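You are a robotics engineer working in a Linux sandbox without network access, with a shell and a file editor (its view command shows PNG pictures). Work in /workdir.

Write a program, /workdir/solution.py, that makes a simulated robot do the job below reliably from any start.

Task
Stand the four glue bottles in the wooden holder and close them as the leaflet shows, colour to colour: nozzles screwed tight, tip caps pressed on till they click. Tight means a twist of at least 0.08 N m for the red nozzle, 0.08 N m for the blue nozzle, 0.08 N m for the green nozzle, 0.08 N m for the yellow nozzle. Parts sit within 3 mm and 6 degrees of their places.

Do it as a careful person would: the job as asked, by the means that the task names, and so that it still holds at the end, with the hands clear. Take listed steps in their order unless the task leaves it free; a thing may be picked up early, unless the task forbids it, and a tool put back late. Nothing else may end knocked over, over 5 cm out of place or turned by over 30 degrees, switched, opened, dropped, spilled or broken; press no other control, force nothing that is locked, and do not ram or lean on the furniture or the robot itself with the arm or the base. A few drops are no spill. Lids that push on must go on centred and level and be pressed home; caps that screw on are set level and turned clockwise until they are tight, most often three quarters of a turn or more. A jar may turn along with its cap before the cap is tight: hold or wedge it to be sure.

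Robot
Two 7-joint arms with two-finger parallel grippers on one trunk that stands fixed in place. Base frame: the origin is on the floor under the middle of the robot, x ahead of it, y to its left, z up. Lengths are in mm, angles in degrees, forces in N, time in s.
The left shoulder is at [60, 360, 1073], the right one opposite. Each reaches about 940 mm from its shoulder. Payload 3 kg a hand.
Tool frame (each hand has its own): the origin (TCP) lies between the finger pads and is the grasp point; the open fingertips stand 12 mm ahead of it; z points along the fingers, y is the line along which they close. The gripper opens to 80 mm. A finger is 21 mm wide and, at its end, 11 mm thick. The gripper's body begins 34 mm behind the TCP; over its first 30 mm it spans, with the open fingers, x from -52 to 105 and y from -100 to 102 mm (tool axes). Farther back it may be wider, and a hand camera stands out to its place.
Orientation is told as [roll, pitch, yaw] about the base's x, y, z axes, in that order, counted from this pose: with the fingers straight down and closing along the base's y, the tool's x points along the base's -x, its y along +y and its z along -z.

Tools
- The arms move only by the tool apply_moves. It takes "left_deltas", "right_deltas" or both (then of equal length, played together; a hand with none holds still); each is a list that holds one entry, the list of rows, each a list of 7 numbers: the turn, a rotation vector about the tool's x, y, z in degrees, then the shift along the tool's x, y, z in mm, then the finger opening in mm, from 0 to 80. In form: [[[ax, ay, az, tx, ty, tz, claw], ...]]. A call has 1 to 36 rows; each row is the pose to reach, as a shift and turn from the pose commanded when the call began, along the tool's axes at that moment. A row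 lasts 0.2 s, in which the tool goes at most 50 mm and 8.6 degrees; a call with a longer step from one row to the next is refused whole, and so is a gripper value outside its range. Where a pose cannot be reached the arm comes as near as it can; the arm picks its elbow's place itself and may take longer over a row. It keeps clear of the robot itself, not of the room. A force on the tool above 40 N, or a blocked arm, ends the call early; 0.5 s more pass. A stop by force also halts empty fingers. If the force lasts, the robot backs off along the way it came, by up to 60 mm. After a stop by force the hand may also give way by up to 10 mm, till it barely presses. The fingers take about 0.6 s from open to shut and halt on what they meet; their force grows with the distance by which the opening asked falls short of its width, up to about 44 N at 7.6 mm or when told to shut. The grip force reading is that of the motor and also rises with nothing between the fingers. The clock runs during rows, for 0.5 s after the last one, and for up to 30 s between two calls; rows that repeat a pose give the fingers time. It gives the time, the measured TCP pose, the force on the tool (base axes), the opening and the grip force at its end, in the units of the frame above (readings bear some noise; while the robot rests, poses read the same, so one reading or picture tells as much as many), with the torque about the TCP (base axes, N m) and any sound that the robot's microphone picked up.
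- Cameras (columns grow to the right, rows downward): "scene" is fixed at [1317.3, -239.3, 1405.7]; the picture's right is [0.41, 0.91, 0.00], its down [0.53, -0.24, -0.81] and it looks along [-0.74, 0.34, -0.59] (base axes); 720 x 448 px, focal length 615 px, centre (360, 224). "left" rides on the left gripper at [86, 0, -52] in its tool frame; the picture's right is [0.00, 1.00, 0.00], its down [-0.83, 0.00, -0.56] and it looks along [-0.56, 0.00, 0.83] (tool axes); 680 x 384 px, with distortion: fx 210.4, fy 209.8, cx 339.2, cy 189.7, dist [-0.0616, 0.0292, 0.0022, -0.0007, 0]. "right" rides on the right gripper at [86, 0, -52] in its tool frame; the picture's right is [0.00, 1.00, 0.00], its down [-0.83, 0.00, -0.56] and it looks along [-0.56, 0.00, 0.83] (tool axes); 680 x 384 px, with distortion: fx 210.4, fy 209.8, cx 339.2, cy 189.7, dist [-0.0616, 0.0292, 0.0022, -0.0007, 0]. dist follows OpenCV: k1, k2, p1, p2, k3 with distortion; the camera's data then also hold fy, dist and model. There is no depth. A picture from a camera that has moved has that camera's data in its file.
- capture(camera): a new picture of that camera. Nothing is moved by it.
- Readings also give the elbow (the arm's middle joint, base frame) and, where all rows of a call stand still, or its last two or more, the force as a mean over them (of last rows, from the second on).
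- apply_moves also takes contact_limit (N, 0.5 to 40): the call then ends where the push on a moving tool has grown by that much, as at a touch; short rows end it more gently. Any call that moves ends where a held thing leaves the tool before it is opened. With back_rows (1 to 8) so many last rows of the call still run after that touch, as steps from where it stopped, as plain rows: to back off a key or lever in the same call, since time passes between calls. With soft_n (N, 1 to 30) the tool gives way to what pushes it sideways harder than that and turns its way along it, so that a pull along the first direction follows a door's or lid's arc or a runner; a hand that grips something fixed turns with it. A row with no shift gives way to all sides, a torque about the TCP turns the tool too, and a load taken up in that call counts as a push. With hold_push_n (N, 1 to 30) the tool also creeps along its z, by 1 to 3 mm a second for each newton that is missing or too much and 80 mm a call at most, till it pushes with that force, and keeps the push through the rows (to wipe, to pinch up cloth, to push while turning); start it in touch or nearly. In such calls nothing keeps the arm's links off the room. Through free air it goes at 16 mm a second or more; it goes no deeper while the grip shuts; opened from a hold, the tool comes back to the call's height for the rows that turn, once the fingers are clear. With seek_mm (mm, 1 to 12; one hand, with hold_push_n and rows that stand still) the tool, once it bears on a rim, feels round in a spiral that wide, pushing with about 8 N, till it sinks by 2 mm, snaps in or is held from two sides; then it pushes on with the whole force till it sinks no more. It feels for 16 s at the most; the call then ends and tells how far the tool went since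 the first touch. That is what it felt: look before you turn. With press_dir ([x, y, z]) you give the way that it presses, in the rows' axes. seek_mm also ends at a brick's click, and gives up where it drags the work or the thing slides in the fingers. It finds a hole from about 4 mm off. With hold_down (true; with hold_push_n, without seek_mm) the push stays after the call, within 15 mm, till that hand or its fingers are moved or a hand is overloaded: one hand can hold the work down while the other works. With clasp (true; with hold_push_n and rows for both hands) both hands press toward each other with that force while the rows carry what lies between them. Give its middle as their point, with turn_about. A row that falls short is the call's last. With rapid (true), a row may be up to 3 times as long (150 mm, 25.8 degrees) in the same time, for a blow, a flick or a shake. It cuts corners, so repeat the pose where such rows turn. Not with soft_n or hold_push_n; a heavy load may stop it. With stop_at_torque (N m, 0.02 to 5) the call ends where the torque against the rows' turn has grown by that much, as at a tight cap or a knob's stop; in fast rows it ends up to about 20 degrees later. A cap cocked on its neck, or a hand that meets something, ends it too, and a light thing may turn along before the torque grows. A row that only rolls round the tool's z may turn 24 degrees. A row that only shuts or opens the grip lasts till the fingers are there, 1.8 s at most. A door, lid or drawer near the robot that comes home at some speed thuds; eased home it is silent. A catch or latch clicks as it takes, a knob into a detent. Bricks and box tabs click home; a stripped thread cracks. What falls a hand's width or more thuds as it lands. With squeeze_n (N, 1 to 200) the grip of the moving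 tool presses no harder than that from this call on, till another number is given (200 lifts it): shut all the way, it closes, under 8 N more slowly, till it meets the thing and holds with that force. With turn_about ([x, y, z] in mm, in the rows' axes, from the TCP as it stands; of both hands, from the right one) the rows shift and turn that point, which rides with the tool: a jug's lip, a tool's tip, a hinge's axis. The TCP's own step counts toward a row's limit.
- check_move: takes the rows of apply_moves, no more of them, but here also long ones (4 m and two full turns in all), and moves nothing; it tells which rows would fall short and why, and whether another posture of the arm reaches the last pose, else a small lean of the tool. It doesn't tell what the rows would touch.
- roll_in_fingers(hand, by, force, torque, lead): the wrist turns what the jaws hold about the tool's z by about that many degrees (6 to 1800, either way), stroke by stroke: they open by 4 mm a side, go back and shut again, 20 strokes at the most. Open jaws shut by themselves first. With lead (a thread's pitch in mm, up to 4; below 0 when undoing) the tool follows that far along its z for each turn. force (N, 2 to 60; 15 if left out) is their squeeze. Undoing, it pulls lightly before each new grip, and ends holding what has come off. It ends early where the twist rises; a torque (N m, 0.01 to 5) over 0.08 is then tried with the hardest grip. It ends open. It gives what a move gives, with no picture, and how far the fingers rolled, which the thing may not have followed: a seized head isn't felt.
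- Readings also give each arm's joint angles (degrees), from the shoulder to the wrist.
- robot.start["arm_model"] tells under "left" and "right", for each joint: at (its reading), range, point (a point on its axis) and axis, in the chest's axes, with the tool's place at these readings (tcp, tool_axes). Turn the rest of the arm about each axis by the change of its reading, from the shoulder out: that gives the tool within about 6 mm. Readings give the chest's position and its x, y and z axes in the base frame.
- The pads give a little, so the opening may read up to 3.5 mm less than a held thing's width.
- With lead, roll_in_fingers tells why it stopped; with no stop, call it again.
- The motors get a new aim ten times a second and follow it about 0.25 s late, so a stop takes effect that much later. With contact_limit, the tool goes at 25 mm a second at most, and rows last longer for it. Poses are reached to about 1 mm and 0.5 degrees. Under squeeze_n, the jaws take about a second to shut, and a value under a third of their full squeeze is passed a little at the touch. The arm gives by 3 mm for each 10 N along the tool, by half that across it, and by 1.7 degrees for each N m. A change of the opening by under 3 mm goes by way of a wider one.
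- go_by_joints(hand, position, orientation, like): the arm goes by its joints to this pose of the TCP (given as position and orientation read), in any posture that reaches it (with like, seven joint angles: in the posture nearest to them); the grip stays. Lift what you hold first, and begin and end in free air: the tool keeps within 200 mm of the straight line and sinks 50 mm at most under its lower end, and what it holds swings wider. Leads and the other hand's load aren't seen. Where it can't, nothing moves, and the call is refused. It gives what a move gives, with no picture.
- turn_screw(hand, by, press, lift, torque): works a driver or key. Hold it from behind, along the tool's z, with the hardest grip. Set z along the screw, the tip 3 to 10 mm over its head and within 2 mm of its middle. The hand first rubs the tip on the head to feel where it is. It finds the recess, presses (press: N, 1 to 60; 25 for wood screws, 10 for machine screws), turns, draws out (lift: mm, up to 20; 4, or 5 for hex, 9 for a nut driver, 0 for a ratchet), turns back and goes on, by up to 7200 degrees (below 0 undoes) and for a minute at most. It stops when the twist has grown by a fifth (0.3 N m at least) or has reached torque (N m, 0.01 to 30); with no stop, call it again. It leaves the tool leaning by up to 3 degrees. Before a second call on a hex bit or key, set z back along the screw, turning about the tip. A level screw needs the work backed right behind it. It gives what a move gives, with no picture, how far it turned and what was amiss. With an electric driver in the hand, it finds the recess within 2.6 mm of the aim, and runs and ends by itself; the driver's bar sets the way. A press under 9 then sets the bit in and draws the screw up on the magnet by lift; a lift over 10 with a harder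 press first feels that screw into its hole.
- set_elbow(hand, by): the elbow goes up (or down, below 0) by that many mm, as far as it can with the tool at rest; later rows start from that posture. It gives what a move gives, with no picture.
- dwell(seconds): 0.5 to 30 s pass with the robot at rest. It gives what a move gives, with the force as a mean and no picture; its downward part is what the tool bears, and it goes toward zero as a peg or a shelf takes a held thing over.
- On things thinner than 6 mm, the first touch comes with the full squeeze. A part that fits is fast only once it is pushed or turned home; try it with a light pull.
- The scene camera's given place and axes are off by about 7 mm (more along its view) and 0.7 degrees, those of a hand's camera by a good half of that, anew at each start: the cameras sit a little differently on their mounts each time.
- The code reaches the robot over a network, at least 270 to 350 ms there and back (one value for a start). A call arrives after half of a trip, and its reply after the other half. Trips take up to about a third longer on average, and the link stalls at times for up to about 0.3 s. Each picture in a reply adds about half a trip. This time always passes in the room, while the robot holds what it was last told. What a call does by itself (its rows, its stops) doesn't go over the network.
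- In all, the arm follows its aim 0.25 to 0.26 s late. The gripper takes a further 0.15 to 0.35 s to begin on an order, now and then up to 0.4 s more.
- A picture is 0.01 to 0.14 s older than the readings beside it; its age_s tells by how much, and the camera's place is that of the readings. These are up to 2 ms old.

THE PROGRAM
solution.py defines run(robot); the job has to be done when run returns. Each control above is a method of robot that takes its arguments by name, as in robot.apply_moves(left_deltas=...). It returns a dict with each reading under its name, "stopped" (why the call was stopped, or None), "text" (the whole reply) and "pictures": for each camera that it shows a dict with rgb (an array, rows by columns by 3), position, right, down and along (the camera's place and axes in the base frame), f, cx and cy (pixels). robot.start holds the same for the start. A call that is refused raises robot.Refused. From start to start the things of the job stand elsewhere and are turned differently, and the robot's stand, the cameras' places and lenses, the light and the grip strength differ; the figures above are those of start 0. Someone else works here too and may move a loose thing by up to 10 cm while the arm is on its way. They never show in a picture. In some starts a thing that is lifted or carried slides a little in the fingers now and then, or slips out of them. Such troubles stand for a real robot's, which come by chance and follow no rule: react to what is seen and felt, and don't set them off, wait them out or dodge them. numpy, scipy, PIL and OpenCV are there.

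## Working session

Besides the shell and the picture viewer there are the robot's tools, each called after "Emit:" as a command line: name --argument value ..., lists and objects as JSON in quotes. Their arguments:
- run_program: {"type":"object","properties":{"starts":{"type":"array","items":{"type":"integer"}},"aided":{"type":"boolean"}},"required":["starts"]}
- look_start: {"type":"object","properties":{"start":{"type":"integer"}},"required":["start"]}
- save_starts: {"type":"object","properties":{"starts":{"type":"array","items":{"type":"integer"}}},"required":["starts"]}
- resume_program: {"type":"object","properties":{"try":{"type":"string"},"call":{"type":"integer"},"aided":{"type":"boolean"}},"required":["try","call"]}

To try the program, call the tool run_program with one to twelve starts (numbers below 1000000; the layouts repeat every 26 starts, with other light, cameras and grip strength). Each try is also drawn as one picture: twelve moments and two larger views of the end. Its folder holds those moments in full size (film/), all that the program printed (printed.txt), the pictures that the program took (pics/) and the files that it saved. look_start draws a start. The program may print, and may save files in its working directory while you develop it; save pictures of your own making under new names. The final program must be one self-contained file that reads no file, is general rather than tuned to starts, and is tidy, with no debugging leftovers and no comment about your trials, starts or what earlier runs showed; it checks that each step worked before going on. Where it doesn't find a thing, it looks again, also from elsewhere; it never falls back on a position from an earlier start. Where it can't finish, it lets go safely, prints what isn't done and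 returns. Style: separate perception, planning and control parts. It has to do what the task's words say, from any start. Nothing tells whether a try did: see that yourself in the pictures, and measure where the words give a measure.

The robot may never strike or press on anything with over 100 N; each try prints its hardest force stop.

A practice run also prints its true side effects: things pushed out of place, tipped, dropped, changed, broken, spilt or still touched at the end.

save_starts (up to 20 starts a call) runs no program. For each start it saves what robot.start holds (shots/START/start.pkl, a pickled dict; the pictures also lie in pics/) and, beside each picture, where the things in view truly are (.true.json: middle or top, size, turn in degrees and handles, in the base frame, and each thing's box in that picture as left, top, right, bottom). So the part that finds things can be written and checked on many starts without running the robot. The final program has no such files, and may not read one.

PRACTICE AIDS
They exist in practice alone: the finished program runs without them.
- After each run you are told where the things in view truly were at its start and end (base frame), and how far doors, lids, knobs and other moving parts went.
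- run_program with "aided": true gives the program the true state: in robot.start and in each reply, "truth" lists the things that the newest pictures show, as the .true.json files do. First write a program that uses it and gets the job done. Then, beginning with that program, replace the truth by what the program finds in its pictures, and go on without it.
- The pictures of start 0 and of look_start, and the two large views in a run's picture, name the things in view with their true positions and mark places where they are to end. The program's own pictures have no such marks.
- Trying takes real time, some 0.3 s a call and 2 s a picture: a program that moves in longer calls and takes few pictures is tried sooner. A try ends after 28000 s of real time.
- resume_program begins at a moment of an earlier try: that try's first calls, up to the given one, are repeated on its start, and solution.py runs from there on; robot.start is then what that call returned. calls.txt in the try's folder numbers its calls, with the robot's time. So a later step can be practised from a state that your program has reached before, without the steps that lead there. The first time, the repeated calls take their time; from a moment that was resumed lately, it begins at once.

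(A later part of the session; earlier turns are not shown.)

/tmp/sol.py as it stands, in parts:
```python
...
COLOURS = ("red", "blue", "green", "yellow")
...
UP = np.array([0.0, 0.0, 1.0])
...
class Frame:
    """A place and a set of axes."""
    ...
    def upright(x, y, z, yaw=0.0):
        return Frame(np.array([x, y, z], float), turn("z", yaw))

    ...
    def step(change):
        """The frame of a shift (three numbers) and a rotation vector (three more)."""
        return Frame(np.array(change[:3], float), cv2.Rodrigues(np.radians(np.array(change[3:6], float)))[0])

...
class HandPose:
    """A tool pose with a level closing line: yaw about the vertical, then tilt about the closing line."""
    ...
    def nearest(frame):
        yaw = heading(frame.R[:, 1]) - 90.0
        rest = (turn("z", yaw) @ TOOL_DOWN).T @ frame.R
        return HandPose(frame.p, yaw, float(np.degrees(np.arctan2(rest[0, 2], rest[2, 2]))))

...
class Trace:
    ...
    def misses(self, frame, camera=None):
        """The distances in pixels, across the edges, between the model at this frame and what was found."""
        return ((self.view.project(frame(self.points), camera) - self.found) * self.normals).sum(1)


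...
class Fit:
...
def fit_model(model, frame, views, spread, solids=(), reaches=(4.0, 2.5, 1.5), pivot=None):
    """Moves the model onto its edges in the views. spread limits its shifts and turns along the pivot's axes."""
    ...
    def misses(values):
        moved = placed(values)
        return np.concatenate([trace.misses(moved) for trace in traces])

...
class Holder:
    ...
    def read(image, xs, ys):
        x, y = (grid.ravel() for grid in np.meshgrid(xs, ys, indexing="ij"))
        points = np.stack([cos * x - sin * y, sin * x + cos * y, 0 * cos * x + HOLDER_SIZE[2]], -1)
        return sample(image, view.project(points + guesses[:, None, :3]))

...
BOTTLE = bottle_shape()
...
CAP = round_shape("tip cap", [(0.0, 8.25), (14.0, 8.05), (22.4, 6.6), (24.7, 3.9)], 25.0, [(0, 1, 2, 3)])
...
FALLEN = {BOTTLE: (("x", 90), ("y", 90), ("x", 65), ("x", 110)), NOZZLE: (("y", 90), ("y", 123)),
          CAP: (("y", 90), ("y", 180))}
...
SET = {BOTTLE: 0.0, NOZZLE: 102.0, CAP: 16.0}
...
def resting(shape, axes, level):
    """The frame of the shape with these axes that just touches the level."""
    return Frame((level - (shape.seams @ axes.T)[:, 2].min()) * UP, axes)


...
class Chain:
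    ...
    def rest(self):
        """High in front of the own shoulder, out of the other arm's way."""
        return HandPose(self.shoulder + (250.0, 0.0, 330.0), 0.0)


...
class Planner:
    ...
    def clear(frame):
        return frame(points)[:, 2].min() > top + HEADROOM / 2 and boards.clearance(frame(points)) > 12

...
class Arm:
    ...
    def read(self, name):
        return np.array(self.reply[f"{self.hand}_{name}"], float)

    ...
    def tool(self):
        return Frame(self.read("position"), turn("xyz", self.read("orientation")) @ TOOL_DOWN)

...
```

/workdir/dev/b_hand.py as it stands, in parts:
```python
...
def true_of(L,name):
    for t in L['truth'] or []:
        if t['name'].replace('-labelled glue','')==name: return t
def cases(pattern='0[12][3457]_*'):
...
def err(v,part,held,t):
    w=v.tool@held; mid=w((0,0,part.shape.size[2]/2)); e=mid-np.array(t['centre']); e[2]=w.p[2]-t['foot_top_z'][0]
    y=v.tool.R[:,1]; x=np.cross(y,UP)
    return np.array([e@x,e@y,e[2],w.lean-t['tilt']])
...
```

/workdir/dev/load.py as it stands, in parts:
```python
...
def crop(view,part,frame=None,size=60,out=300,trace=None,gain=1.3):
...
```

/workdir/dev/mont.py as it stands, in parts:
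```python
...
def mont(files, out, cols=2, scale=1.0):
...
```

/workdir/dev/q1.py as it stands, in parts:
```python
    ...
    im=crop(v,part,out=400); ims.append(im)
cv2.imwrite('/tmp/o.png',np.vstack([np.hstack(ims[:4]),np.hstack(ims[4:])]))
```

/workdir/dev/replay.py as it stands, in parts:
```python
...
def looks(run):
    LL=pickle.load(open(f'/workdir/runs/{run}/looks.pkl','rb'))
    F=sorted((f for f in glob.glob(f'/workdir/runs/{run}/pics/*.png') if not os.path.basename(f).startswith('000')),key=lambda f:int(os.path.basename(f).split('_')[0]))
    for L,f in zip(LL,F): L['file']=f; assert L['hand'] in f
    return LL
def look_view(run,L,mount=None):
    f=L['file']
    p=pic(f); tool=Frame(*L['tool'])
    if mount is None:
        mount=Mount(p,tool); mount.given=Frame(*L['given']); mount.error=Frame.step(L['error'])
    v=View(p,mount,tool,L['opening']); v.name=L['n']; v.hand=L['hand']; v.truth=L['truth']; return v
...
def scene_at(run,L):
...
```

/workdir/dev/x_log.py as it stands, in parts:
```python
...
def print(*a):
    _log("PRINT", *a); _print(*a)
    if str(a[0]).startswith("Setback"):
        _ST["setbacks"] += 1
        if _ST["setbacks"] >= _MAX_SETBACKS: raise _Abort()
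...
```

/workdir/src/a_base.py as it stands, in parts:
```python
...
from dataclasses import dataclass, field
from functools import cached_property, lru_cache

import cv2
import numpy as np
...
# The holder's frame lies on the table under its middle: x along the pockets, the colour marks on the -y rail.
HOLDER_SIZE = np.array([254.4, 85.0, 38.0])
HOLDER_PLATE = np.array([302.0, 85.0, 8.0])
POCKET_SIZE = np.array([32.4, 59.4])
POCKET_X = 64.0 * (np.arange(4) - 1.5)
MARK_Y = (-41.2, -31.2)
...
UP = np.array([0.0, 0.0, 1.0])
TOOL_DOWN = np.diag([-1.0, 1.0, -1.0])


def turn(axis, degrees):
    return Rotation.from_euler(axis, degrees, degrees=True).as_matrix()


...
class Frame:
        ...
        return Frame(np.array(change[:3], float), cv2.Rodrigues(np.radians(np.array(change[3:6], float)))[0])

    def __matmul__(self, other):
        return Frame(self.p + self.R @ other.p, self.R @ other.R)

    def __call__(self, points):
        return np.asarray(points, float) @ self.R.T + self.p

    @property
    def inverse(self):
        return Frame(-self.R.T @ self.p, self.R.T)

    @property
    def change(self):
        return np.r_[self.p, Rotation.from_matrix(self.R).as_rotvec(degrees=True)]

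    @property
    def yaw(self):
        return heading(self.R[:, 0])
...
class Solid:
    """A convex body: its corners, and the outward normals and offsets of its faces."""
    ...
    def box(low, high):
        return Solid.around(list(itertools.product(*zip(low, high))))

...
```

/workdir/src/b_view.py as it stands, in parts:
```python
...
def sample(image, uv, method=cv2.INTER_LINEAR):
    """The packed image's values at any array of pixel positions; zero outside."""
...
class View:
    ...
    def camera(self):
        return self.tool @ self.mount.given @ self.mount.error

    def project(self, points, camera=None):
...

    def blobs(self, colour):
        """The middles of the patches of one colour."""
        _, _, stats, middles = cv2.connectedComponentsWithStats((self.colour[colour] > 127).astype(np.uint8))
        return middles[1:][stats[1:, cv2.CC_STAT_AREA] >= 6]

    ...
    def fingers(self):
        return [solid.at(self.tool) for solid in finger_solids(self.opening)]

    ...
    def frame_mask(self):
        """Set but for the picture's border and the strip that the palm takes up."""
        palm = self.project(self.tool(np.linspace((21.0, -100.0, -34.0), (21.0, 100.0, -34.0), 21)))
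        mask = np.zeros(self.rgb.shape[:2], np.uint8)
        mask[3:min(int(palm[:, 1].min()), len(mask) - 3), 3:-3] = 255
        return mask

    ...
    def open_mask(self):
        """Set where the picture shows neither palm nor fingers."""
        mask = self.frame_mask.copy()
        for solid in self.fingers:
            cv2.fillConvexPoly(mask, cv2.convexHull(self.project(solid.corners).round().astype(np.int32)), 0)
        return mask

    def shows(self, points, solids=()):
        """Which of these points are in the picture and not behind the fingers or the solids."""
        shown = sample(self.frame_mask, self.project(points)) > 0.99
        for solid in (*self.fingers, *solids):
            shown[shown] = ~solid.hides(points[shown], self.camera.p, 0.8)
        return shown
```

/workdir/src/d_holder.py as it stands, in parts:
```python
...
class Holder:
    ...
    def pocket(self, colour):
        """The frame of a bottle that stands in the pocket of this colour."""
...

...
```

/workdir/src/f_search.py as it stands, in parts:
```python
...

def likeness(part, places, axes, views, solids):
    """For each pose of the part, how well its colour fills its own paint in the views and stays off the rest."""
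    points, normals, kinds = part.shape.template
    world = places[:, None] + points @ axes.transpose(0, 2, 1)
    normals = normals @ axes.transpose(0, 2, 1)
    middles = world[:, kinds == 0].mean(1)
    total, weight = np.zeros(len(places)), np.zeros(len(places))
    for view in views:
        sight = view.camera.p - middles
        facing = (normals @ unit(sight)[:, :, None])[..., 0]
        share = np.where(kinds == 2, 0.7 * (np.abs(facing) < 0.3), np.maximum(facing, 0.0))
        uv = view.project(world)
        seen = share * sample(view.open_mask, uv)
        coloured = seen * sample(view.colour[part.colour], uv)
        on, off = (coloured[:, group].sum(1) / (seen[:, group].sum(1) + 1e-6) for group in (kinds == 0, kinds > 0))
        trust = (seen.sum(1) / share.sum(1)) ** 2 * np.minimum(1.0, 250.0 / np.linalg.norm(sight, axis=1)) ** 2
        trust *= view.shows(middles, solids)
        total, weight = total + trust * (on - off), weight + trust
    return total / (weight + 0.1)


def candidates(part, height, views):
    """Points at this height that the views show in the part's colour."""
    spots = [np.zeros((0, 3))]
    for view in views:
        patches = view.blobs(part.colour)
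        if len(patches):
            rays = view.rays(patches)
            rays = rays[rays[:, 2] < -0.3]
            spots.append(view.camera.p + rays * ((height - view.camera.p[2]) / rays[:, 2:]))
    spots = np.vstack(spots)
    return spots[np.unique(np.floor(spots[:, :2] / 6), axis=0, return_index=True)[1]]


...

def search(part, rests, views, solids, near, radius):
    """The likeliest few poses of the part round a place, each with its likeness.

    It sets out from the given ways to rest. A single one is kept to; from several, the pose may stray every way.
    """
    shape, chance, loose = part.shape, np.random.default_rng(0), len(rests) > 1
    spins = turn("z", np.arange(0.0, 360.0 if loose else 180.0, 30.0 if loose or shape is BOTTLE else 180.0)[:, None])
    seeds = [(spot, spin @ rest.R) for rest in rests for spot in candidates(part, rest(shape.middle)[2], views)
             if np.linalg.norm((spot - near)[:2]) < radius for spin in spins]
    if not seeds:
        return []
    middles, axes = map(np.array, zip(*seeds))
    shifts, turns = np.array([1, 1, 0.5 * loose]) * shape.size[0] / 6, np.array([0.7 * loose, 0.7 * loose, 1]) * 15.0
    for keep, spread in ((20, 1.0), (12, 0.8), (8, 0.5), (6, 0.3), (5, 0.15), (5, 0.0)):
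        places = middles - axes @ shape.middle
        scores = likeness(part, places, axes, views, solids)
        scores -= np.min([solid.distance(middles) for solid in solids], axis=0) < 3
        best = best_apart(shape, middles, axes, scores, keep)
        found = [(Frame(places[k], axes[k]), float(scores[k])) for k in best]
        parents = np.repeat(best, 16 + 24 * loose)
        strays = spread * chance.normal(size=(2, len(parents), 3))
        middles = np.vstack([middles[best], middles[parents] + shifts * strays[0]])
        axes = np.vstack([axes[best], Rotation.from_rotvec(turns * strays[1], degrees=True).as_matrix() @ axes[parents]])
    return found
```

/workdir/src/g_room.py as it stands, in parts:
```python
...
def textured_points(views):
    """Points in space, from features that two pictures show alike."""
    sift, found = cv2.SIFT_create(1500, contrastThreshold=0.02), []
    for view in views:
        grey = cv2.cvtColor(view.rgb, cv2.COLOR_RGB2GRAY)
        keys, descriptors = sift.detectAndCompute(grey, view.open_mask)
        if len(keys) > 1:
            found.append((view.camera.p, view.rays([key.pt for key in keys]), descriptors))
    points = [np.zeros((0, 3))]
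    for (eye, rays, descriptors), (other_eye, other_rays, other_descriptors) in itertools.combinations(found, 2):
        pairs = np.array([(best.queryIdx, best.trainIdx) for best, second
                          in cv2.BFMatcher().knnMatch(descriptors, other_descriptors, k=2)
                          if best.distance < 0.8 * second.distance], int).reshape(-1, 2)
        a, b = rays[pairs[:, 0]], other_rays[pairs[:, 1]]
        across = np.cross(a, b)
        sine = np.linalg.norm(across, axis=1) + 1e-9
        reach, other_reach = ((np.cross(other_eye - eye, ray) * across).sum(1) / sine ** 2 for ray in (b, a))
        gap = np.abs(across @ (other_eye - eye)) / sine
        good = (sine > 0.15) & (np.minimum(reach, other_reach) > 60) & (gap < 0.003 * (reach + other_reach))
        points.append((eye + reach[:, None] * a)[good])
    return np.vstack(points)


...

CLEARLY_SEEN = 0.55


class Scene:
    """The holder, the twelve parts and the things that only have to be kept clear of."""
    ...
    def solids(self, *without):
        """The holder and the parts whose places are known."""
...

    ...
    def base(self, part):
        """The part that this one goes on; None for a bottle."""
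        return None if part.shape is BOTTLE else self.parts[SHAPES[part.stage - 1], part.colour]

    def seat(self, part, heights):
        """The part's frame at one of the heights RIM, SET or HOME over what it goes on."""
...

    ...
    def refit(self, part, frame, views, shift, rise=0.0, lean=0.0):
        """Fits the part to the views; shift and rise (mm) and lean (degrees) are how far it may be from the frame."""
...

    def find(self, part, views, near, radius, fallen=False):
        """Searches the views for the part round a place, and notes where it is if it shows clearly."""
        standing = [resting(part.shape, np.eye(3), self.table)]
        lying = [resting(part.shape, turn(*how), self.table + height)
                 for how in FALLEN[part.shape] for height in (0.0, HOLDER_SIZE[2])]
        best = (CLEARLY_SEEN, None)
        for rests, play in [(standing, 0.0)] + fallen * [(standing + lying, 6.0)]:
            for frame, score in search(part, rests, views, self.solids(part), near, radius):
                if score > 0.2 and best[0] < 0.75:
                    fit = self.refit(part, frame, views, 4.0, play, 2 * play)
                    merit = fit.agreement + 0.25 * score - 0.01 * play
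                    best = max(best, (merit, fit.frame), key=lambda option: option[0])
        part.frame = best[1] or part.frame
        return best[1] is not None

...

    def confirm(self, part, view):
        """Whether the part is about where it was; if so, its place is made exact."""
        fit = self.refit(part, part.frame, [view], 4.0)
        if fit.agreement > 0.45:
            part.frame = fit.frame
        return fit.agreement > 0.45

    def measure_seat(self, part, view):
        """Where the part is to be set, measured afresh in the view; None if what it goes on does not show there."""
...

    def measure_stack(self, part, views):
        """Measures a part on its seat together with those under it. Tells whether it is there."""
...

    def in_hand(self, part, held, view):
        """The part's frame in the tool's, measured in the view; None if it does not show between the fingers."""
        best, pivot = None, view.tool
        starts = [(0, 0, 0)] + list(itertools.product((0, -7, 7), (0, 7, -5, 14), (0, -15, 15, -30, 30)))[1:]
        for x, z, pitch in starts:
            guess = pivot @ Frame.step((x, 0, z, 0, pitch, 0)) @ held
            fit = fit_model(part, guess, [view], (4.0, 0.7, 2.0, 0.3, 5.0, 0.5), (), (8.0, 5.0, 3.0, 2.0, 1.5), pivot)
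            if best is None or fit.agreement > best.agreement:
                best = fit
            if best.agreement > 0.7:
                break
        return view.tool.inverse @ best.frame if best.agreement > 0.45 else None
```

```bash
cd /workdir && python3 - <<'E'
import re
p='src/b_view.py'; s=open(p).read()
s=s.replace('''        """Set where the picture shows neither palm nor fingers."""
        mask = self.frame_mask.copy()
        for solid in self.fingers:
            cv2.fillConvexPoly(mask, cv2.convexHull(self.project(solid.corners).round().astype(np.int32)), 0)
        return mask

    def shows(self, points, solids=()):
        """Which of these points are in the picture and not behind the fingers or the solids."""
        shown = sample(self.frame_mask, self.project(points)) > 0.99
        for solid in (*self.fingers, *solids):
''','''        """Set where the picture shows neither the palm nor the fingers and the shade close to them."""
        return self.without(self.frame_mask, [solid.corners for solid in self.fingers])

    def without(self, mask, bodies):
        """The mask, cleared in and just round the outlines of these sets of points."""
        mask = mask.copy()
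        for points in bodies:
            if ((points - self.camera.p) @ self.camera.R[:, 2]).min() > 5:
                outline = cv2.convexHull(self.project(points).round().astype(np.int32))
                cv2.fillConvexPoly(mask, outline, 0)
                cv2.polylines(mask, [outline], True, 0, 3)
        return mask

    def shows(self, points, solids=()):
        """Which of these points are in the picture, clear of the hand and not behind the solids."""
        shown = sample(self.open_mask, self.project(points)) > 0.99
        for solid in solids:
''')
open(p,'w').write(s)
p='src/g_room.py'; s=open(p).read()
a=s.index('    def in_hand(')
s=s[:a]+'''    def in_hand(self, part, held, view):
        """The part's frame in the tool's, measured in the view; None if it does not show between the fingers.

        One picture tells little of the distance, so the part is first taken to have only slid downward, if at all.
        """
        pivot = Frame.upright(*view.tool.p, HandPose.nearest(view.tool).yaw)
        sliding = (0.0, 0.5, 3.0, 0.3, 3.0, 0.5) if part.shape is BOTTLE else (0.0, 0.5, 3.0, 0.0, 0.0, 0.0)
        guesses = [((0, drop, 0), sliding, 0.65) for drop in (0, 5, 10)]
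        guesses += [(change, (3.0, 0.5, 3.0, 0.3, 5.0, 0.5), 0.8)
                    for change in itertools.product((0, -7, 7), (0, 7, -5, 14), (0, -15, 15, -30, 30))]
        best = (0.45, None)
        for (ahead, drop, pitch), spread, enough in guesses:
            guess = pivot @ Frame.step((ahead, 0, -drop, 0, pitch, 0)) @ pivot.inverse @ view.tool @ held
            fit = fit_model(part, guess, [view], spread, (), (6.0, 4.0, 2.5, 1.5), pivot)
            merit = fit.agreement - 0.15 * (spread is not sliding)
            best = max(best, (merit, view.tool.inverse @ fit.frame), key=lambda option: option[0])
            if fit.agreement > enough:
                break
        return best[1]
'''
open(p,'w').write(s)
E
cd dev && cat > b_hand2.py <<'E'
from b_hand import *
S=Scene.__new__(Scene); R={}
AG=[]; _fm=sol.fit_model
def fm(*a,**k):
    f=_fm(*a,**k); AG.append((f.agreement,sum(t.sought for t in f.traces))); return f
sol.fit_model=fm
for run,L,part,held,t in cases():
    v=look_view(run,L); AG.clear(); h=S.in_hand(part,held,v); ag=list(AG)
    a=err(v,part,held,t); b=err(v,part,h,t) if h else np.full(4,np.nan)
    Sc=scene_at(run,L); pp=Sc.parts[part.shape,part.colour]; e=np.full(3,np.nan)
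    if Sc.base(pp) and Sc.base(pp).placed:
        tb=true_of(L,str(Sc.base(pp))); seat=Sc.measure_seat(pp,v)
        if seat and tb:
            d=seat.p-np.r_[tb['centre'][:2],tb['foot_top_z'][0]+SET[pp.shape]]; y=v.tool.R[:,1]; e=np.array([d@np.cross(y,UP),d@y,d[2]])
    R.setdefault(part.shape.kind,[]).append(np.r_[a,b,e,b[:3]-e,ag[0][0]])
    if not np.abs(b[:3]).max()<2.2 or len(ag)>1 or abs(b[0]-e[0])>1.6: print(run,L['n'],part,a,b,e,len(ag),np.round(ag[:3],2).tolist())
for k,E in R.items():
    E=np.array(E); print(k,len(E),'\n mean',np.nanmean(E,0),'\n std ',np.nanstd(E,0))
E
time python3 b_hand2.py
```

```text
015_start1 55 blue bottle [0.99 0.63 0.53 0.1 ] [0.64 0.51 0.8  0.73] [nan nan nan] 63 [[0.65, 114.0], [0.36, 109.0], [0.31, 108.0]]
015_start1 74 green bottle [-0.17 -0.09  6.63  0.  ] [-0.36 -0.1   0.57  0.29] [nan nan nan] 2 [[0.41, 96.0], [0.67, 128.0]]
015_start1 181 green nozzle [1.12 0.41 0.43 0.1 ] [1.12 0.25 0.93 0.1 ] [-0.51  0.08  0.33] 1 [[0.83, 59.0]]
015_start1 312 blue tip cap [ 0.8  -0.35  0.13  0.  ] [ 1.94 -0.28 -0.39  5.74] [ 0.49  0.56 -0.17] 4 [[0.54, 26.0], [0.24, 34.0], [0.29, 34.0]]
015_start1 333 green tip cap [ 0.7  -0.2   1.13  0.14] [ 2.03 -0.25  0.38  2.86] [ 1.15 -0.5  -0.03] 4 [[0.38, 26.0], [0.09, 32.0], [0.18, 33.0]]
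015_start13 208 yellow nozzle [ 1.31  0.43 -1.34  0.14] [ 1.31  0.35 -0.96  0.14] [-0.22  0.38 -1.04] 63 [[0.64, 59.0], [0.15, 59.0], [0.25, 60.0]]
015_start13 240 red tip cap [ 1.4   0.12 -1.54  0.28] [ 1.08  0.14 -0.65  8.83] [ 0.23  0.41 -0.24] 63 [[0.43, 23.0], [0.43, 23.0], [0.2, 30.0]]
015_start13 261 blue tip cap [ 1.76  0.02 -1.04  0.14] [ 1.76  0.   -1.03  0.14] [ 0.09 -0.31  0.13] 1 [[0.83, 24.0]]
015_start5 113 red nozzle [ 2.57  0.52 -1.34  0.14] [ 1.31  0.55 -0.26  1.5 ] [ 0.62  1.04 -1.04] 63 [[0.51, 57.0], [0.19, 62.0], [0.07, 67.0]]
015_start5 172 green nozzle [ 1.41  0.1  -1.14  0.09] [ 1.88  0.09 -0.86  2.76] [-0.02 -0.46 -1.04] 63 [[0.55, 55.0], [0.34, 59.0], [0.33, 58.0]]
015_start5 300 yellow tip cap [ 0.94  0.41 -0.75  0.14] [ 0.94  0.36 -0.55  0.14] [ 0.57  0.02 -1.04] 2 [[0.61, 23.0], [0.65, 23.0]]
015_start8 78 green bottle [ 0.31 -0.09  4.55  0.1 ] [ 0.45  0.19 -0.76  0.3 ] [nan nan nan] 2 [[0.45, 110.0], [0.71, 108.0]]
017_start14 174 green nozzle [ 0.98 -0.6  -0.82  0.1 ] [ 0.98 -0.6  -0.37  0.1 ] [-0.62 -0.28 -0.02] 1 [[0.84, 57.0]]
017_start14 277 green tip cap [ 0.48 -0.02  0.18  0.1 ] [ 2.12  0.02 -0.43  1.92] [ 1.19 -0.45 -0.27] 4 [[0.38, 24.0], [0.19, 32.0], [0.19, 32.0]]
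017_start16 37 red bottle [0.14 0.46 3.05 0.14] [ 0.01  0.67 -0.42  0.17] [nan nan nan] 2 [[0.44, 113.0], [0.79, 115.0]]
017_start16 91 yellow bottle [ 0.5   0.45 -0.35 -0.91] [-1.1  -0.    0.92  0.29] [nan nan nan] 63 [[0.49, 101.0], [0.5, 101.0], [0.32, 106.0]]
017_start17 82 green bottle [-0.26 -0.59  6.4   0.  ] [-0.19 -0.71  0.19  0.22] [nan nan nan] 2 [[0.37, 90.0], [0.7, 119.0]]
017_start17 102 yellow bottle [-0.33  0.03  7.1   0.1 ] [-0.46  0.09 -0.23  0.29] [nan nan nan] 2 [[0.47, 112.0], [0.74, 109.0]]
017_start18 38 red bottle [0.48 0.62 0.02 0.2 ] [0.34 0.12 0.61 0.33] [nan nan nan] 63 [[0.64, 109.0], [0.36, 107.0], [0.3, 105.0]]
023_start1 38 red bottle [ 0.12 -0.26  0.45 -0.8 ] [ 0.   -0.32  0.53 -0.47] [nan nan nan] 63 [[0.64, 107.0], [0.38, 110.0], [0.36, 114.0]]
023_start1 93 yellow bottle [0.28 0.23 5.86 0.4 ] [0.17 0.25 0.86 0.38] [nan nan nan] 2 [[0.44, 113.0], [0.76, 111.0]]
023_start1 250 blue tip cap [0.23 0.16 0.05 0.41] [-4.03  0.34  3.72 18.79] [ 0.97  0.34 -0.03] 7 [[0.5, 28.0], [0.27, 30.0], [0.06, 35.0]]
023_start1 281 green tip cap [0.   0.02 0.05 0.2 ] [ 2.55 -0.03 -1.34  3.13] [ 0.01 -0.52  0.54] 4 [[0.42, 24.0], [0.46, 26.0], [0.0, 34.0]]
023_start15 38 red bottle [ 0.28 -0.19  0.96  0.2 ] [ 0.29 -0.26  1.09  0.06] [nan nan nan] 63 [[0.64, 107.0], [0.34, 110.0], [0.28, 109.0]]
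023_start15 294 yellow tip cap [ 1.04  0.    0.06 -0.9 ] [-9.91  0.12  8.14 36.58] [0.09 0.53 0.28] 63 [[0.59, 29.0], [0.43, 37.0], [0.46, 37.0]]
023_start16 59 blue bottle [ 0.79 -0.45  4.3   0.14] [ 0.6  -0.33 -0.56  0.38] [nan nan nan] 2 [[0.45, 109.0], [0.75, 107.0]]
023_start16 257 blue tip cap [ 0.37 -0.34 -0.1   0.47] [ 5.35 -0.04 -1.1   9.23] [ 1.16  0.2  -1.25] 5 [[0.5, 28.0], [0.39, 31.0], [0.21, 33.0]]
023_start24 273 green tip cap [2.26 0.06 0.21 0.13] [2.26 0.07 0.9  0.13] [0.63 0.13 0.99] 1 [[0.96, 26.0]]
023_start25 71 green bottle [ 0.54 -0.44  0.53  0.14] [-0.4  -0.3   0.76  0.27] [nan nan nan] 63 [[0.46, 123.0], [0.36, 124.0], [0.27, 122.0]]
023_start25 108 red nozzle [ 2.29  0.57 -0.57  0.2 ] [-0.02  0.25  1.51  0.68] [ 1.01 -0.16 -0.07] 4 [[0.55, 60.0], [0.55, 60.0], [0.22, 63.0]]
023_start8 235 red tip cap [ 0.36 -0.03 -1.95  0.32] [ 0.36 -0.   -0.77  0.32] [ 0.2  -0.07 -0.62] 63 [[0.54, 24.0], [0.22, 32.0], [0.21, 33.0]]
bottle 85 
 mean [ 0.08 -0.04  0.39  0.09  0.01 -0.09 -0.07  0.24   nan   nan   nan   nan   nan   nan  0.71] 
 std  [0.46 0.36 1.78 0.3  0.43 0.47 0.7  0.23  nan  nan  nan  nan  nan  nan 0.11]
nozzle 73 
 mean [ 0.59  0.02 -0.3   0.14  0.55 -0.03  0.22  0.21 -0.01 -0.07 -0.2   0.56  0.05  0.41  0.81] 
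 std  [0.6  0.33 0.65 0.16 0.54 0.36 0.7  0.38 0.48 0.38 0.42 0.57 0.4  0.54 0.09]
tip cap 68 
 mean [ 0.59  0.04 -0.24  0.18  0.53  0.05  0.28  1.45  0.34  0.01 -0.14  0.23  0.03  0.42  0.85] 
 std  [0.68 0.27 0.66 0.17 1.69 0.36 1.25 5.1  0.51 0.37 0.59 1.66 0.43 1.17 0.18]/workdir/dev/b_hand2.py:18: RuntimeWarning: Mean of empty slice
  E=np.array(E); print(k,len(E),'\n mean',np.nanmean(E,0),'\n std ',np.nanstd(E,0))
numpy/lib/_nanfunctions_impl.py:2015: RuntimeWarning: Degrees of freedom <= 0 for slice.
  var = nanvar(a, axis=axis, dtype=dtype, out=out, ddof=ddof,

real	0m59.386s
user	0m58.526s
sys	0m1.325s
```

```bash
cd /workdir/dev && cat > q2.py <<'E'
from b_hand import *
R={}; ims=[]
for run,L,part,held,t in cases():
    if part.shape is BOTTLE: continue
    v=look_view(run,L); pivot=Frame.upright(*v.tool.p,HandPose.nearest(v.tool).yaw)
    f=fit_model(part,v.tool@held,[v],(0,.5,3,0,0,0),(),(4,2.5,2.5),pivot); tr=f.traces[0]; m=-tr.misses(f.frame)
    tilt=HandPose.nearest(v.tool).tilt
    for z,r in zip(tr.points[:,2],m): R.setdefault((part.shape.kind,int(round(z/2)*2)),[]).append((r,COLOURS.index(part.colour),tilt))
    if part.shape is CAP and f.agreement<0.62: ims.append(crop(v,part,f.frame,out=300,trace=tr)); print(run,L['n'],round(tilt),round(f.agreement,2))
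for k in sorted(R):
    a=np.array(R[k]); print(k,len(a),'med %.2f'%np.median(a[:,0]),[round(float(np.median(a[a[:,1]==c,0])),2) if (a[:,1]==c).any() else None for c in range(4)],'tilt<5 %.2f'%np.median(a[a[:,2]<5,0]),'tilt>10 %.2f'%(np.median(a[a[:,2]>10,0]) if (a[:,2]>10).any() else 9))
mont(ims,'/tmp/o.png',5)
E
python3 q2.py 2>/dev/null
```

```text
015_start1 312 0 0.54
015_start1 333 0 0.38
015_start13 240 0 0.42
017_start14 277 0 0.42
023_start1 250 0 0.5
023_start1 281 0 0.42
023_start15 294 0 0.59
023_start16 257 -23 0.46
023_start8 235 0 0.52
('nozzle', 0) 931 med 0.19 [0.22, 0.33, 0.03, 0.17] tilt<5 0.19 tilt>10 0.16
('nozzle', 2) 1 med 0.33 [None, 0.33, None, None] tilt<5 0.33 tilt>10 9.00
('nozzle', 14) 1254 med 0.20 [0.17, 0.19, 0.13, 0.3] tilt<5 0.21 tilt>10 0.15
('nozzle', 16) 79 med 0.57 [0.61, 0.61, 0.59, 0.47] tilt<5 0.55 tilt>10 0.64
('nozzle', 18) 142 med 0.44 [0.48, 0.4, 0.44, 0.37] tilt<5 0.40 tilt>10 0.67
('nozzle', 20) 136 med 0.12 [0.15, 0.06, 0.15, -0.01] tilt<5 0.05 tilt>10 0.39
('nozzle', 22) 93 med -0.05 [-0.06, -0.05, -0.01, -0.17] tilt<5 -0.16 tilt>10 0.09
('nozzle', 24) 140 med -0.08 [-0.05, -0.08, -0.12, -0.07] tilt<5 -0.12 tilt>10 0.17
('nozzle', 26) 142 med -0.03 [-0.03, 0.03, -0.04, -0.08] tilt<5 -0.04 tilt>10 1.67
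('nozzle', 28) 142 med 0.05 [-0.03, 0.19, 0.07, -0.05] tilt<5 0.04 tilt>10 -0.01
('nozzle', 30) 142 med 0.12 [0.15, 0.19, 0.14, -0.04] tilt<5 0.11 tilt>10 0.03
('nozzle', 32) 143 med 0.24 [0.28, 0.27, 0.3, 0.17] tilt<5 0.22 tilt>10 0.14
('nozzle', 34) 477 med -0.04 [-0.02, -0.01, -0.05, -0.13] tilt<5 -0.03 tilt>10 0.03
('tip cap', 0) 710 med 0.08 [0.11, 0.08, -0.0, 0.11] tilt<5 0.05 tilt>10 0.27
('tip cap', 2) 1 med 1.14 [None, 1.14, None, None] tilt<5 1.14 tilt>10 9.00
('tip cap', 18) 2 med -0.20 [0.43, None, None, -0.84] tilt<5 -0.20 tilt>10 9.00
('tip cap', 20) 5 med -0.20 [-0.2, -0.04, None, -0.23] tilt<5 -0.22 tilt>10 -0.16
('tip cap', 22) 288 med 0.03 [0.08, 0.06, -0.06, -0.0] tilt<5 -0.01 tilt>10 0.10
('tip cap', 24) 627 med 0.08 [0.1, 0.09, 0.06, 0.07] tilt<5 0.08 tilt>10 9.00
```

View /tmp/o.png

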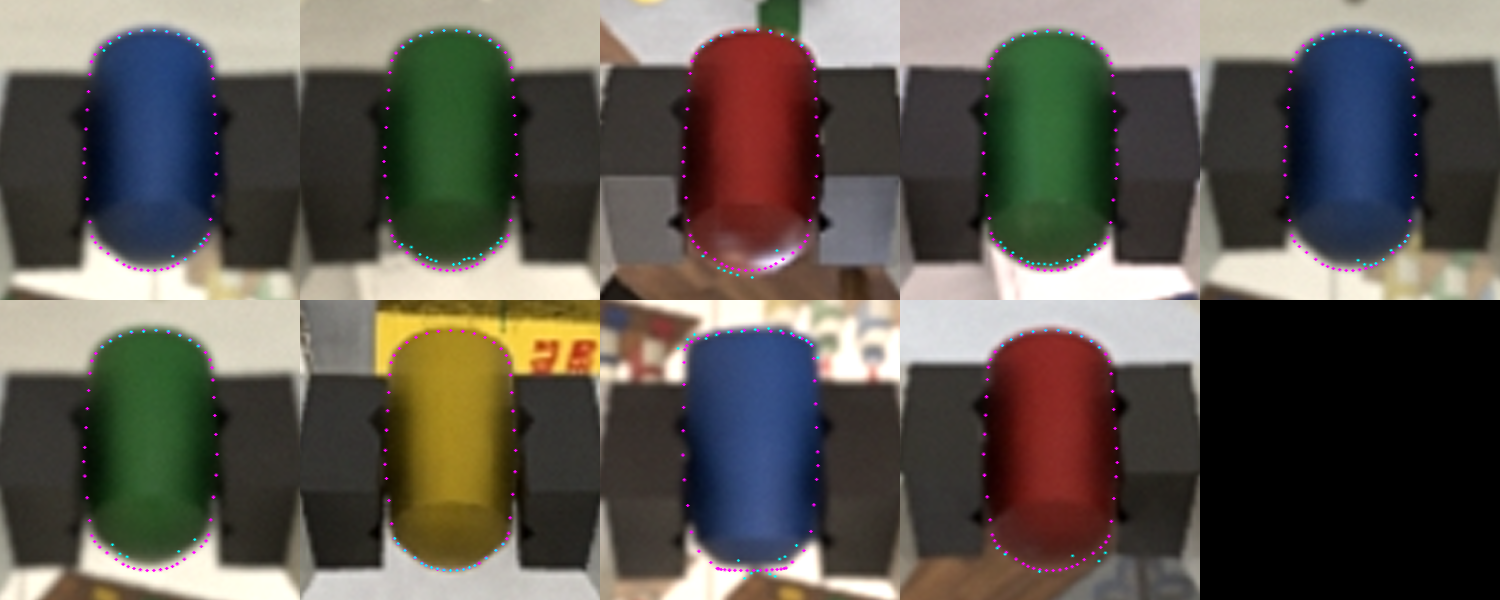

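```bash
cd /workdir && python3 - <<'E'
p='src/g_room.py'; s=open(p).read()
a=s.index('    def in_hand(')
s=s[:a]+'''    def in_hand(self, part, held, view):
        """The part's frame in the tool's, measured in the view; None if it does not show between the fingers.

        One picture tells little of the distance, so the part is first taken to have only slid downward, if at all.
        """
        pivot, large = Frame.upright(*view.tool.p, HandPose.nearest(view.tool).yaw), part.shape is BOTTLE
        slid = [(0, 0, -drop, 0, 0, 0) for drop in (0, 5, 10)], (0, 0.5, 3, 0.3 * large, 3 * large, 0.5 * large)
        swung = [(ahead, 0, -drop, 0, pitch, 0) for ahead in (0, -7, 7) for drop in (0, 7, -5, 14)
                 for pitch in (0, -15, 15, -30, 30)], (3, 0.5, 3, 0.3, 5, 0.5)
        for (changes, spread), least in ((slid, 0.44 if large else 0.35), (swung, 0.55)):
            best = (least, None)
            for change in changes:
                guess = pivot @ Frame.step(change) @ pivot.inverse @ view.tool @ held
                fit = fit_model(part, guess, [view], spread, (), (6.0, 4.0, 2.5, 1.5), pivot)
                best = max(best, (fit.agreement - 0.01 * abs(change[2]), fit.frame), key=lambda option: option[0])
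                if best[0] > 0.65:
                    break
            if best[1]:
                return view.tool.inverse @ best[1]
        return None
'''
open(p,'w').write(s)
E
cd dev; time python3 b_hand2.py 2>/dev/null | cut -c1-220
```

```text
015_start1 55 blue bottle [0.99 0.63 0.53 0.1 ] [0.64 0.51 0.8  0.73] [nan nan nan] 3 [[0.65, 114.0], [0.36, 109.0], [0.31, 108.0]]
015_start1 74 green bottle [-0.17 -0.09  6.63  0.  ] [-0.36 -0.1   0.57  0.29] [nan nan nan] 3 [[0.41, 96.0], [0.67, 128.0], [0.42, 130.0]]
015_start1 181 green nozzle [1.12 0.41 0.43 0.1 ] [1.12 0.25 0.93 0.1 ] [-0.51  0.08  0.33] 1 [[0.83, 59.0]]
015_start1 312 blue tip cap [ 0.8  -0.35  0.13  0.  ] [ 0.8  -0.67  0.97  0.  ] [ 0.49  0.56 -0.17] 3 [[0.54, 26.0], [0.24, 34.0], [0.29, 34.0]]
015_start1 333 green tip cap [ 0.7  -0.2   1.13  0.14] [ 0.7  -0.25  1.75  0.14] [ 1.15 -0.5  -0.03] 3 [[0.38, 26.0], [0.09, 32.0], [0.18, 33.0]]
015_start13 208 yellow nozzle [ 1.31  0.43 -1.34  0.14] [ 1.31  0.35 -0.96  0.14] [-0.22  0.38 -1.04] 3 [[0.64, 59.0], [0.15, 59.0], [0.25, 60.0]]
015_start13 240 red tip cap [ 1.4   0.12 -1.54  0.28] [ 1.4  -0.01 -1.47  0.28] [ 0.23  0.41 -0.24] 3 [[0.43, 23.0], [0.43, 23.0], [0.2, 30.0]]
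015_start13 261 blue tip cap [ 1.76  0.02 -1.04  0.14] [ 1.76  0.   -1.03  0.14] [ 0.09 -0.31  0.13] 1 [[0.83, 24.0]]
015_start5 113 red nozzle [ 2.57  0.52 -1.34  0.14] [ 2.57  0.61 -0.84  0.14] [ 0.62  1.04 -1.04] 3 [[0.51, 57.0], [0.19, 62.0], [0.07, 67.0]]
015_start5 172 green nozzle [ 1.41  0.1  -1.14  0.09] [ 1.41  0.09 -0.47  0.09] [-0.02 -0.46 -1.04] 3 [[0.55, 55.0], [0.34, 59.0], [0.33, 58.0]]
015_start5 300 yellow tip cap [ 0.94  0.41 -0.75  0.14] [ 0.94  0.36 -0.55  0.14] [ 0.57  0.02 -1.04] 3 [[0.61, 23.0], [0.65, 23.0], [0.33, 30.0]]
015_start8 78 green bottle [ 0.31 -0.09  4.55  0.1 ] [ 0.45  0.19 -0.76  0.3 ] [nan nan nan] 2 [[0.45, 110.0], [0.71, 108.0]]
017_start14 174 green nozzle [ 0.98 -0.6  -0.82  0.1 ] [ 0.98 -0.6  -0.37  0.1 ] [-0.62 -0.28 -0.02] 1 [[0.84, 57.0]]
017_start14 277 green tip cap [ 0.48 -0.02  0.18  0.1 ] [0.48 0.11 1.15 0.1 ] [ 1.19 -0.45 -0.27] 3 [[0.38, 24.0], [0.19, 32.0], [0.19, 32.0]]
017_start16 37 red bottle [0.14 0.46 3.05 0.14] [ 0.01  0.67 -0.42  0.17] [nan nan nan] 2 [[0.44, 113.0], [0.79, 115.0]]
017_start16 91 yellow bottle [ 0.5   0.45 -0.35 -0.91] [ 0.31 -0.09 -0.88 -0.63] [nan nan nan] 3 [[0.49, 101.0], [0.5, 101.0], [0.32, 106.0]]
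017_start17 82 green bottle [-0.26 -0.59  6.4   0.  ] [-0.19 -0.71  0.19  0.22] [nan nan nan] 3 [[0.37, 90.0], [0.7, 119.0], [0.53, 129.0]]
017_start17 102 yellow bottle [-0.33  0.03  7.1   0.1 ] [-0.46  0.09 -0.23  0.29] [nan nan nan] 2 [[0.47, 112.0], [0.74, 109.0]]
017_start18 38 red bottle [0.48 0.62 0.02 0.2 ] [0.34 0.12 0.61 0.33] [nan nan nan] 3 [[0.64, 109.0], [0.36, 107.0], [0.3, 105.0]]
023_start1 38 red bottle [ 0.12 -0.26  0.45 -0.8 ] [ 0.   -0.32  0.53 -0.47] [nan nan nan] 3 [[0.64, 107.0], [0.38, 110.0], [0.36, 114.0]]
023_start1 93 yellow bottle [0.28 0.23 5.86 0.4 ] [0.17 0.25 0.86 0.38] [nan nan nan] 2 [[0.44, 113.0], [0.76, 111.0]]
023_start1 250 blue tip cap [0.23 0.16 0.05 0.41] [ 0.23 -0.35  1.13  0.41] [ 0.97  0.34 -0.03] 3 [[0.5, 28.0], [0.27, 30.0], [0.06, 35.0]]
023_start1 281 green tip cap [0.   0.02 0.05 0.2 ] [0.   0.04 1.26 0.2 ] [ 0.01 -0.52  0.54] 3 [[0.42, 24.0], [0.46, 26.0], [0.0, 34.0]]
023_start15 38 red bottle [ 0.28 -0.19  0.96  0.2 ] [ 0.29 -0.26  1.09  0.06] [nan nan nan] 3 [[0.64, 107.0], [0.34, 110.0], [0.28, 109.0]]
023_start15 294 yellow tip cap [ 1.04  0.    0.06 -0.9 ] [ 1.04  0.37  0.89 -0.9 ] [0.09 0.53 0.28] 3 [[0.59, 29.0], [0.43, 37.0], [0.46, 37.0]]
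023_start16 59 blue bottle [ 0.79 -0.45  4.3   0.14] [ 0.6  -0.33 -0.56  0.38] [nan nan nan] 2 [[0.45, 109.0], [0.75, 107.0]]
023_start16 257 blue tip cap [ 0.37 -0.34 -0.1   0.47] [ 0.37 -0.6   0.32  0.47] [ 1.16  0.2  -1.25] 3 [[0.5, 28.0], [0.39, 31.0], [0.21, 33.0]]
023_start24 273 green tip cap [2.26 0.06 0.21 0.13] [2.26 0.07 0.9  0.13] [0.63 0.13 0.99] 1 [[0.96, 26.0]]
023_start25 71 green bottle [ 0.54 -0.44  0.53  0.14] [ 0.11 -0.32  0.68  0.85] [nan nan nan] 3 [[0.46, 123.0], [0.36, 124.0], [0.27, 122.0]]
023_start25 108 red nozzle [ 2.29  0.57 -0.57  0.2 ] [ 2.29  0.15 -0.5   0.2 ] [ 1.01 -0.16 -0.07] 3 [[0.55, 60.0], [0.55, 60.0], [0.22, 63.0]]
023_start8 235 red tip cap [ 0.36 -0.03 -1.95  0.32] [ 0.36 -0.   -0.77  0.32] [ 0.2  -0.07 -0.62] 3 [[0.54, 24.0], [0.22, 32.0], [0.21, 33.0]]
bottle 85 
 mean [ 0.08 -0.04  0.39  0.09  0.04 -0.09 -0.1   0.23   nan   nan   nan   nan   nan   nan  0.71] 
 std  [0.46 0.36 1.78 0.3  0.42 0.47 0.7  0.26  nan  nan  nan  nan  nan  nan 0.11]
nozzle 73 
 mean [ 0.59  0.02 -0.3   0.14  0.59 -0.03  0.19  0.14 -0.01 -0.07 -0.2   0.6   0.05  0.38  0.81] 
 std  [0.6  0.33 0.65 0.16 0.6  0.36 0.69 0.16 0.48 0.38 0.42 0.56 0.39 0.53 0.09]
tip cap 68 
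 mean [ 0.59  0.04 -0.24  0.18  0.59  0.03  0.24  0.18  0.34  0.01 -0.14  0.29  0.01  0.38  0.85] 
 std  [0.68 0.27 0.66 0.17 0.68 0.38 0.71 0.17 0.51 0.37 0.59 0.65 0.47 0.61 0.18]
real	0m24.167s
user	0m23.545s
sys	0m1.067s
```

```bash
cd /workdir && grep -H "130.0 -> \|160.0 -> " runs/0{15,17,23}_*/log.txt | cut -c1-170; python3 - <<'E'
p='/workdir/src/a_base.py'; s=open(p).read()
s=s.replace("HOLDER_SIZE = np.array([254.4, 85.0, 38.0])","HOLDER_SIZE = np.array([254.4, 85.0, 37.8])")
open(p,'w').write(s)

p='/workdir/src/b_view.py'; s=open(p).read()
s=s.replace('''    def blobs(self, colour):
        """The middles of the patches of one colour."""
        _, _, stats, middles = cv2.connectedComponentsWithStats((self.colour[colour] > 127).astype(np.uint8))
''','''    def blobs(self, colour, mask=255):
        """The middles of the patches of one colour."""
        _, _, stats, middles = cv2.connectedComponentsWithStats(((self.colour[colour] & mask) > 127).astype(np.uint8))
''')
open(p,'w').write(s)

p='/workdir/src/d_holder.py'; s=open(p).read()
s=s.replace('''    @property
    def solids(self):
        return [Solid.box(size''','''    def mark(self, colour):
        """The corners of the colour mark beside a pocket."""
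        xs = POCKET_X[self.order.index(colour)] + POCKET_SIZE[0] * np.array([-0.5, 0.5])
        return self.frame(list(itertools.product(xs, MARK_Y, HOLDER_SIZE[2:])))

    @property
    def solids(self):
        return [Solid.box(size''')
open(p,'w').write(s)

p='/workdir/src/f_search.py'; s=open(p).read()
s=s.replace('''def likeness(part, places, axes, views, solids):
    """For each pose of the part, how well its colour fills its own paint in the views and stays off the rest."""
''','''def likeness(part, places, axes, masks, solids):
    """For each pose of the part, how well its colour fills its own paint and stays off the rest.

    masks holds the views, each with the pixels that count in it.
    """
''')
s=s.replace("    for view in views:\n        sight =","    for view, mask in masks.items():\n        sight =")
s=s.replace("seen = share * sample(view.open_mask, uv)","seen = share * sample(mask, uv)")
s=s.replace("def candidates(part, height, views):","def candidates(part, height, masks):")
s=s.replace("    for view in views:\n        patches = view.blobs(part.colour)","    for view, mask in masks.items():\n        patches = view.blobs(part.colour, mask)")
s=s.replace("def search(part, rests, views, solids, near, radius):","def search(part, rests, masks, solids, near, radius):")
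s=s.replace("rest(shape.middle)[2], views)","rest(shape.middle)[2], masks)").replace("likeness(part, places, axes, views, solids)","likeness(part, places, axes, masks, solids)")
open(p,'w').write(s)

p='/workdir/src/g_room.py'; s=open(p).read()
a=s.index('    def find(self'); b=s.index('    def confirm(')
s=s[:a]+'''    def masks(self, part, views):
        """For each view, the pixels that do not show some other known thing of the part's colour."""
        painted = [other.frame(other.shape.middles[other.shape.paint]) for other in self.parts.values()
                   if other is not part and other.colour == part.colour and other.frame]
        return {view: view.without(view.open_mask, [self.holder.mark(part.colour), *painted]) for view in views}

    def best_pose(self, part, views, near, radius, fallen=False):
        """Searches the views for the part round a place. Gives how clearly it shows, and its frame or None."""
        standing = [resting(part.shape, np.eye(3), self.table)]
        lying = [resting(part.shape, turn(*how), self.table + height)
                 for how in FALLEN[part.shape] for height in (0.0, HOLDER_SIZE[2])]
        best, masks = (CLEARLY_SEEN, None), self.masks(part, views)
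        for rests, play in [(standing, 0.0)] + fallen * [(standing + lying, 6.0)]:
            for frame, score in search(part, rests, masks, self.solids(part), near, radius):
                if score > 0.2 and best[0] < SURELY_SEEN:
                    fit = self.refit(part, frame, views, 4.0, play, 2 * play)
                    best = max(best, (fit.agreement + 0.25 * score - 0.01 * play, fit.frame), key=FIRST)
        return best

    def find(self, part, views, near, radius, fallen=False):
        """Notes where the part is, if the views show it clearly round this place."""
        _, frame = self.best_pose(part, views, near, radius, fallen)
        part.frame = frame or part.frame
        return frame is not None

    def find_on_seat(self, part, views):
        """Whether a part whose place is not known sits where it belongs."""
        if self.base(part) is None or self.base(part).done:
            part.frame = self.seat(part, SET)
            part.placed = self.is_seated(part, views) and (part.shape is CAP or self.looks_like(part, views) > 0.2)
            part.frame = part.frame if part.placed else None
        return part.placed

    def is_seated(self, part, views):
        """Measures a part on its seat, and tells whether it is there."""
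        outlined = self.measure_stack(part, views)
        return self.covers_spout(part, views) if part.shape is CAP else outlined

    def covers_spout(self, cap, views):
        """Whether the nozzle's white spout is hidden under the cap's colour."""
        nozzle = self.base(cap)
        spout = nozzle.frame(np.outer(np.linspace(20.0, 30.0, 11), UP))
        shown = [(view, spout[view.shows(spout, self.solids(cap, nozzle))]) for view in views]
        colour = np.concatenate([sample(view.colour[cap.colour], view.project(points)) for view, points in shown])
        return len(colour) > 3 and colour.mean() > 0.5

    def looks_like(self, part, views):
        return likeness(part, part.frame.p[None], part.frame.R[None], self.masks(part, views), self.solids(part))[0]

'''+s[b:]
s=s.replace("CLEARLY_SEEN = 0.55\n","CLEARLY_SEEN = 0.55\nSURELY_SEEN = 0.75\n")
s=s.replace("key=lambda option: option[0]","key=FIRST")
open(p,'w').write(s)

p='/workdir/src/i_plan.py'; s=open(p).read()
s=s.replace("key=lambda option: option[0]","key=FIRST")
open(p,'w').write(s)
p='/workdir/src/a_base.py'; s=open(p).read()
s=s.replace("from functools import cached_property, lru_cache\n","from functools import cached_property, lru_cache\nfrom operator import itemgetter\n")
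s=s.replace("TOOL_DOWN = np.diag([-1.0, 1.0, -1.0])\n","TOOL_DOWN = np.diag([-1.0, 1.0, -1.0])\nFIRST = itemgetter(0)\n")
open(p,'w').write(s)
E
cd dev && cat > q3.py <<'E'
from replay import *
# spout test on all views with a finished nozzle: colour share with and without cap
R={0:[],1:[]}
for d in sorted(glob.glob('/workdir/runs/023_*'))+sorted(glob.glob('/workdir/runs/017_start1[478]')):
    run=os.path.basename(d)
    for L in looks(run):
        if not L['parts'] or not L['truth']: continue
        T={t['name']:t for t in L['truth']}; v=None
        for c in COLOURS:
            n=T.get(c+' nozzle'); k=T.get(c+' tip cap')
            if not n or abs(n['foot_top_z'][0]-844)>1 or c+' nozzle' not in L['parts'] or L['load']: continue
            on=int(bool(k) and abs(k['foot_top_z'][0]-859)<2)
            v=v or look_view(run,L); S=scene_at(run,L); cap=S.parts[CAP,c]; nz=S.base(cap)
            if np.linalg.norm(nz.frame.p-v.camera.p)>260: continue
            sp=nz.frame(np.outer(np.linspace(20,30,11),UP)); sp=sp[v.shows(sp,S.solids(cap,nz))]
            if len(sp)>3:
                m=sample(v.colour[c],v.project(sp)).mean(); R[on].append(m)
                if abs(m-on)>0.3: print(run,L['n'],c,on,round(m,2),round(np.linalg.norm(nz.frame.p-v.camera.p)))
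for k in R: print(k,len(R[k]),np.percentile(R[k],[0,1,5,50,95,99,100]))
E
time python3 q3.py
```

```text
runs/015_start13/log.txt:#135    find blue nozzle [642.3 209.7 739. ] 130.0 -> True TRUE 573 266 740 y38 t0 
runs/015_start5/log.txt:#66    find yellow bottle [601.1 304.9 739. ] 130.0 -> False TRUE 601 305 740 y36 t0 
runs/015_start8/log.txt:#144    find green nozzle [588.2 360.6 739.4] 130.0 -> True TRUE 537 287 740 y40 t0 
runs/017_start17/log.txt:#263    find green tip cap [559.5 -18.9 739.9] 130.0 -> True TRUE 582 -72 740 y177 t0 
runs/017_start18/log.txt:#313    find yellow tip cap [519.4  80.4 739.3] 130.0 -> True TRUE 426 65 740 y120 t0 
runs/017_start21/log.txt:#169    find blue nozzle [570.5  91.3 740.4] 130.0 -> True TRUE 497 28 740 y47 t0 
runs/023_start16/log.txt:#196    find yellow nozzle [834.  -28.8 739.6] 130.0 -> True TRUE 736 -35 740 y-75 t0 
runs/023_start21/log.txt:#84    find green bottle [857.3 -65.7 740. ] 160.0 -> False TRUE 858 -66 740 y166 t0 
runs/023_start24/log.txt:#241    find blue tip cap [735.6  25.1 740.1] 130.0 -> True TRUE 663 -3 740 y-63 t0 
runs/023_start4/log.txt:#102    find red nozzle [862.7  52.1 739.4] 130.0 -> True TRUE 947 5 740 y41 t0 
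runs/023_start8/log.txt:#162    find green nozzle [588.8 360.6 739.5] 130.0 -> True TRUE 525 369 740 y44 t0 
0 214 [0. 0. 0. 0. 0. 0. 0.]
1 217 [0.88 1.   1.   1.   1.   1.   1.  ]
real	0m17.460s
user	0m17.209s
sys	0m0.448s
```

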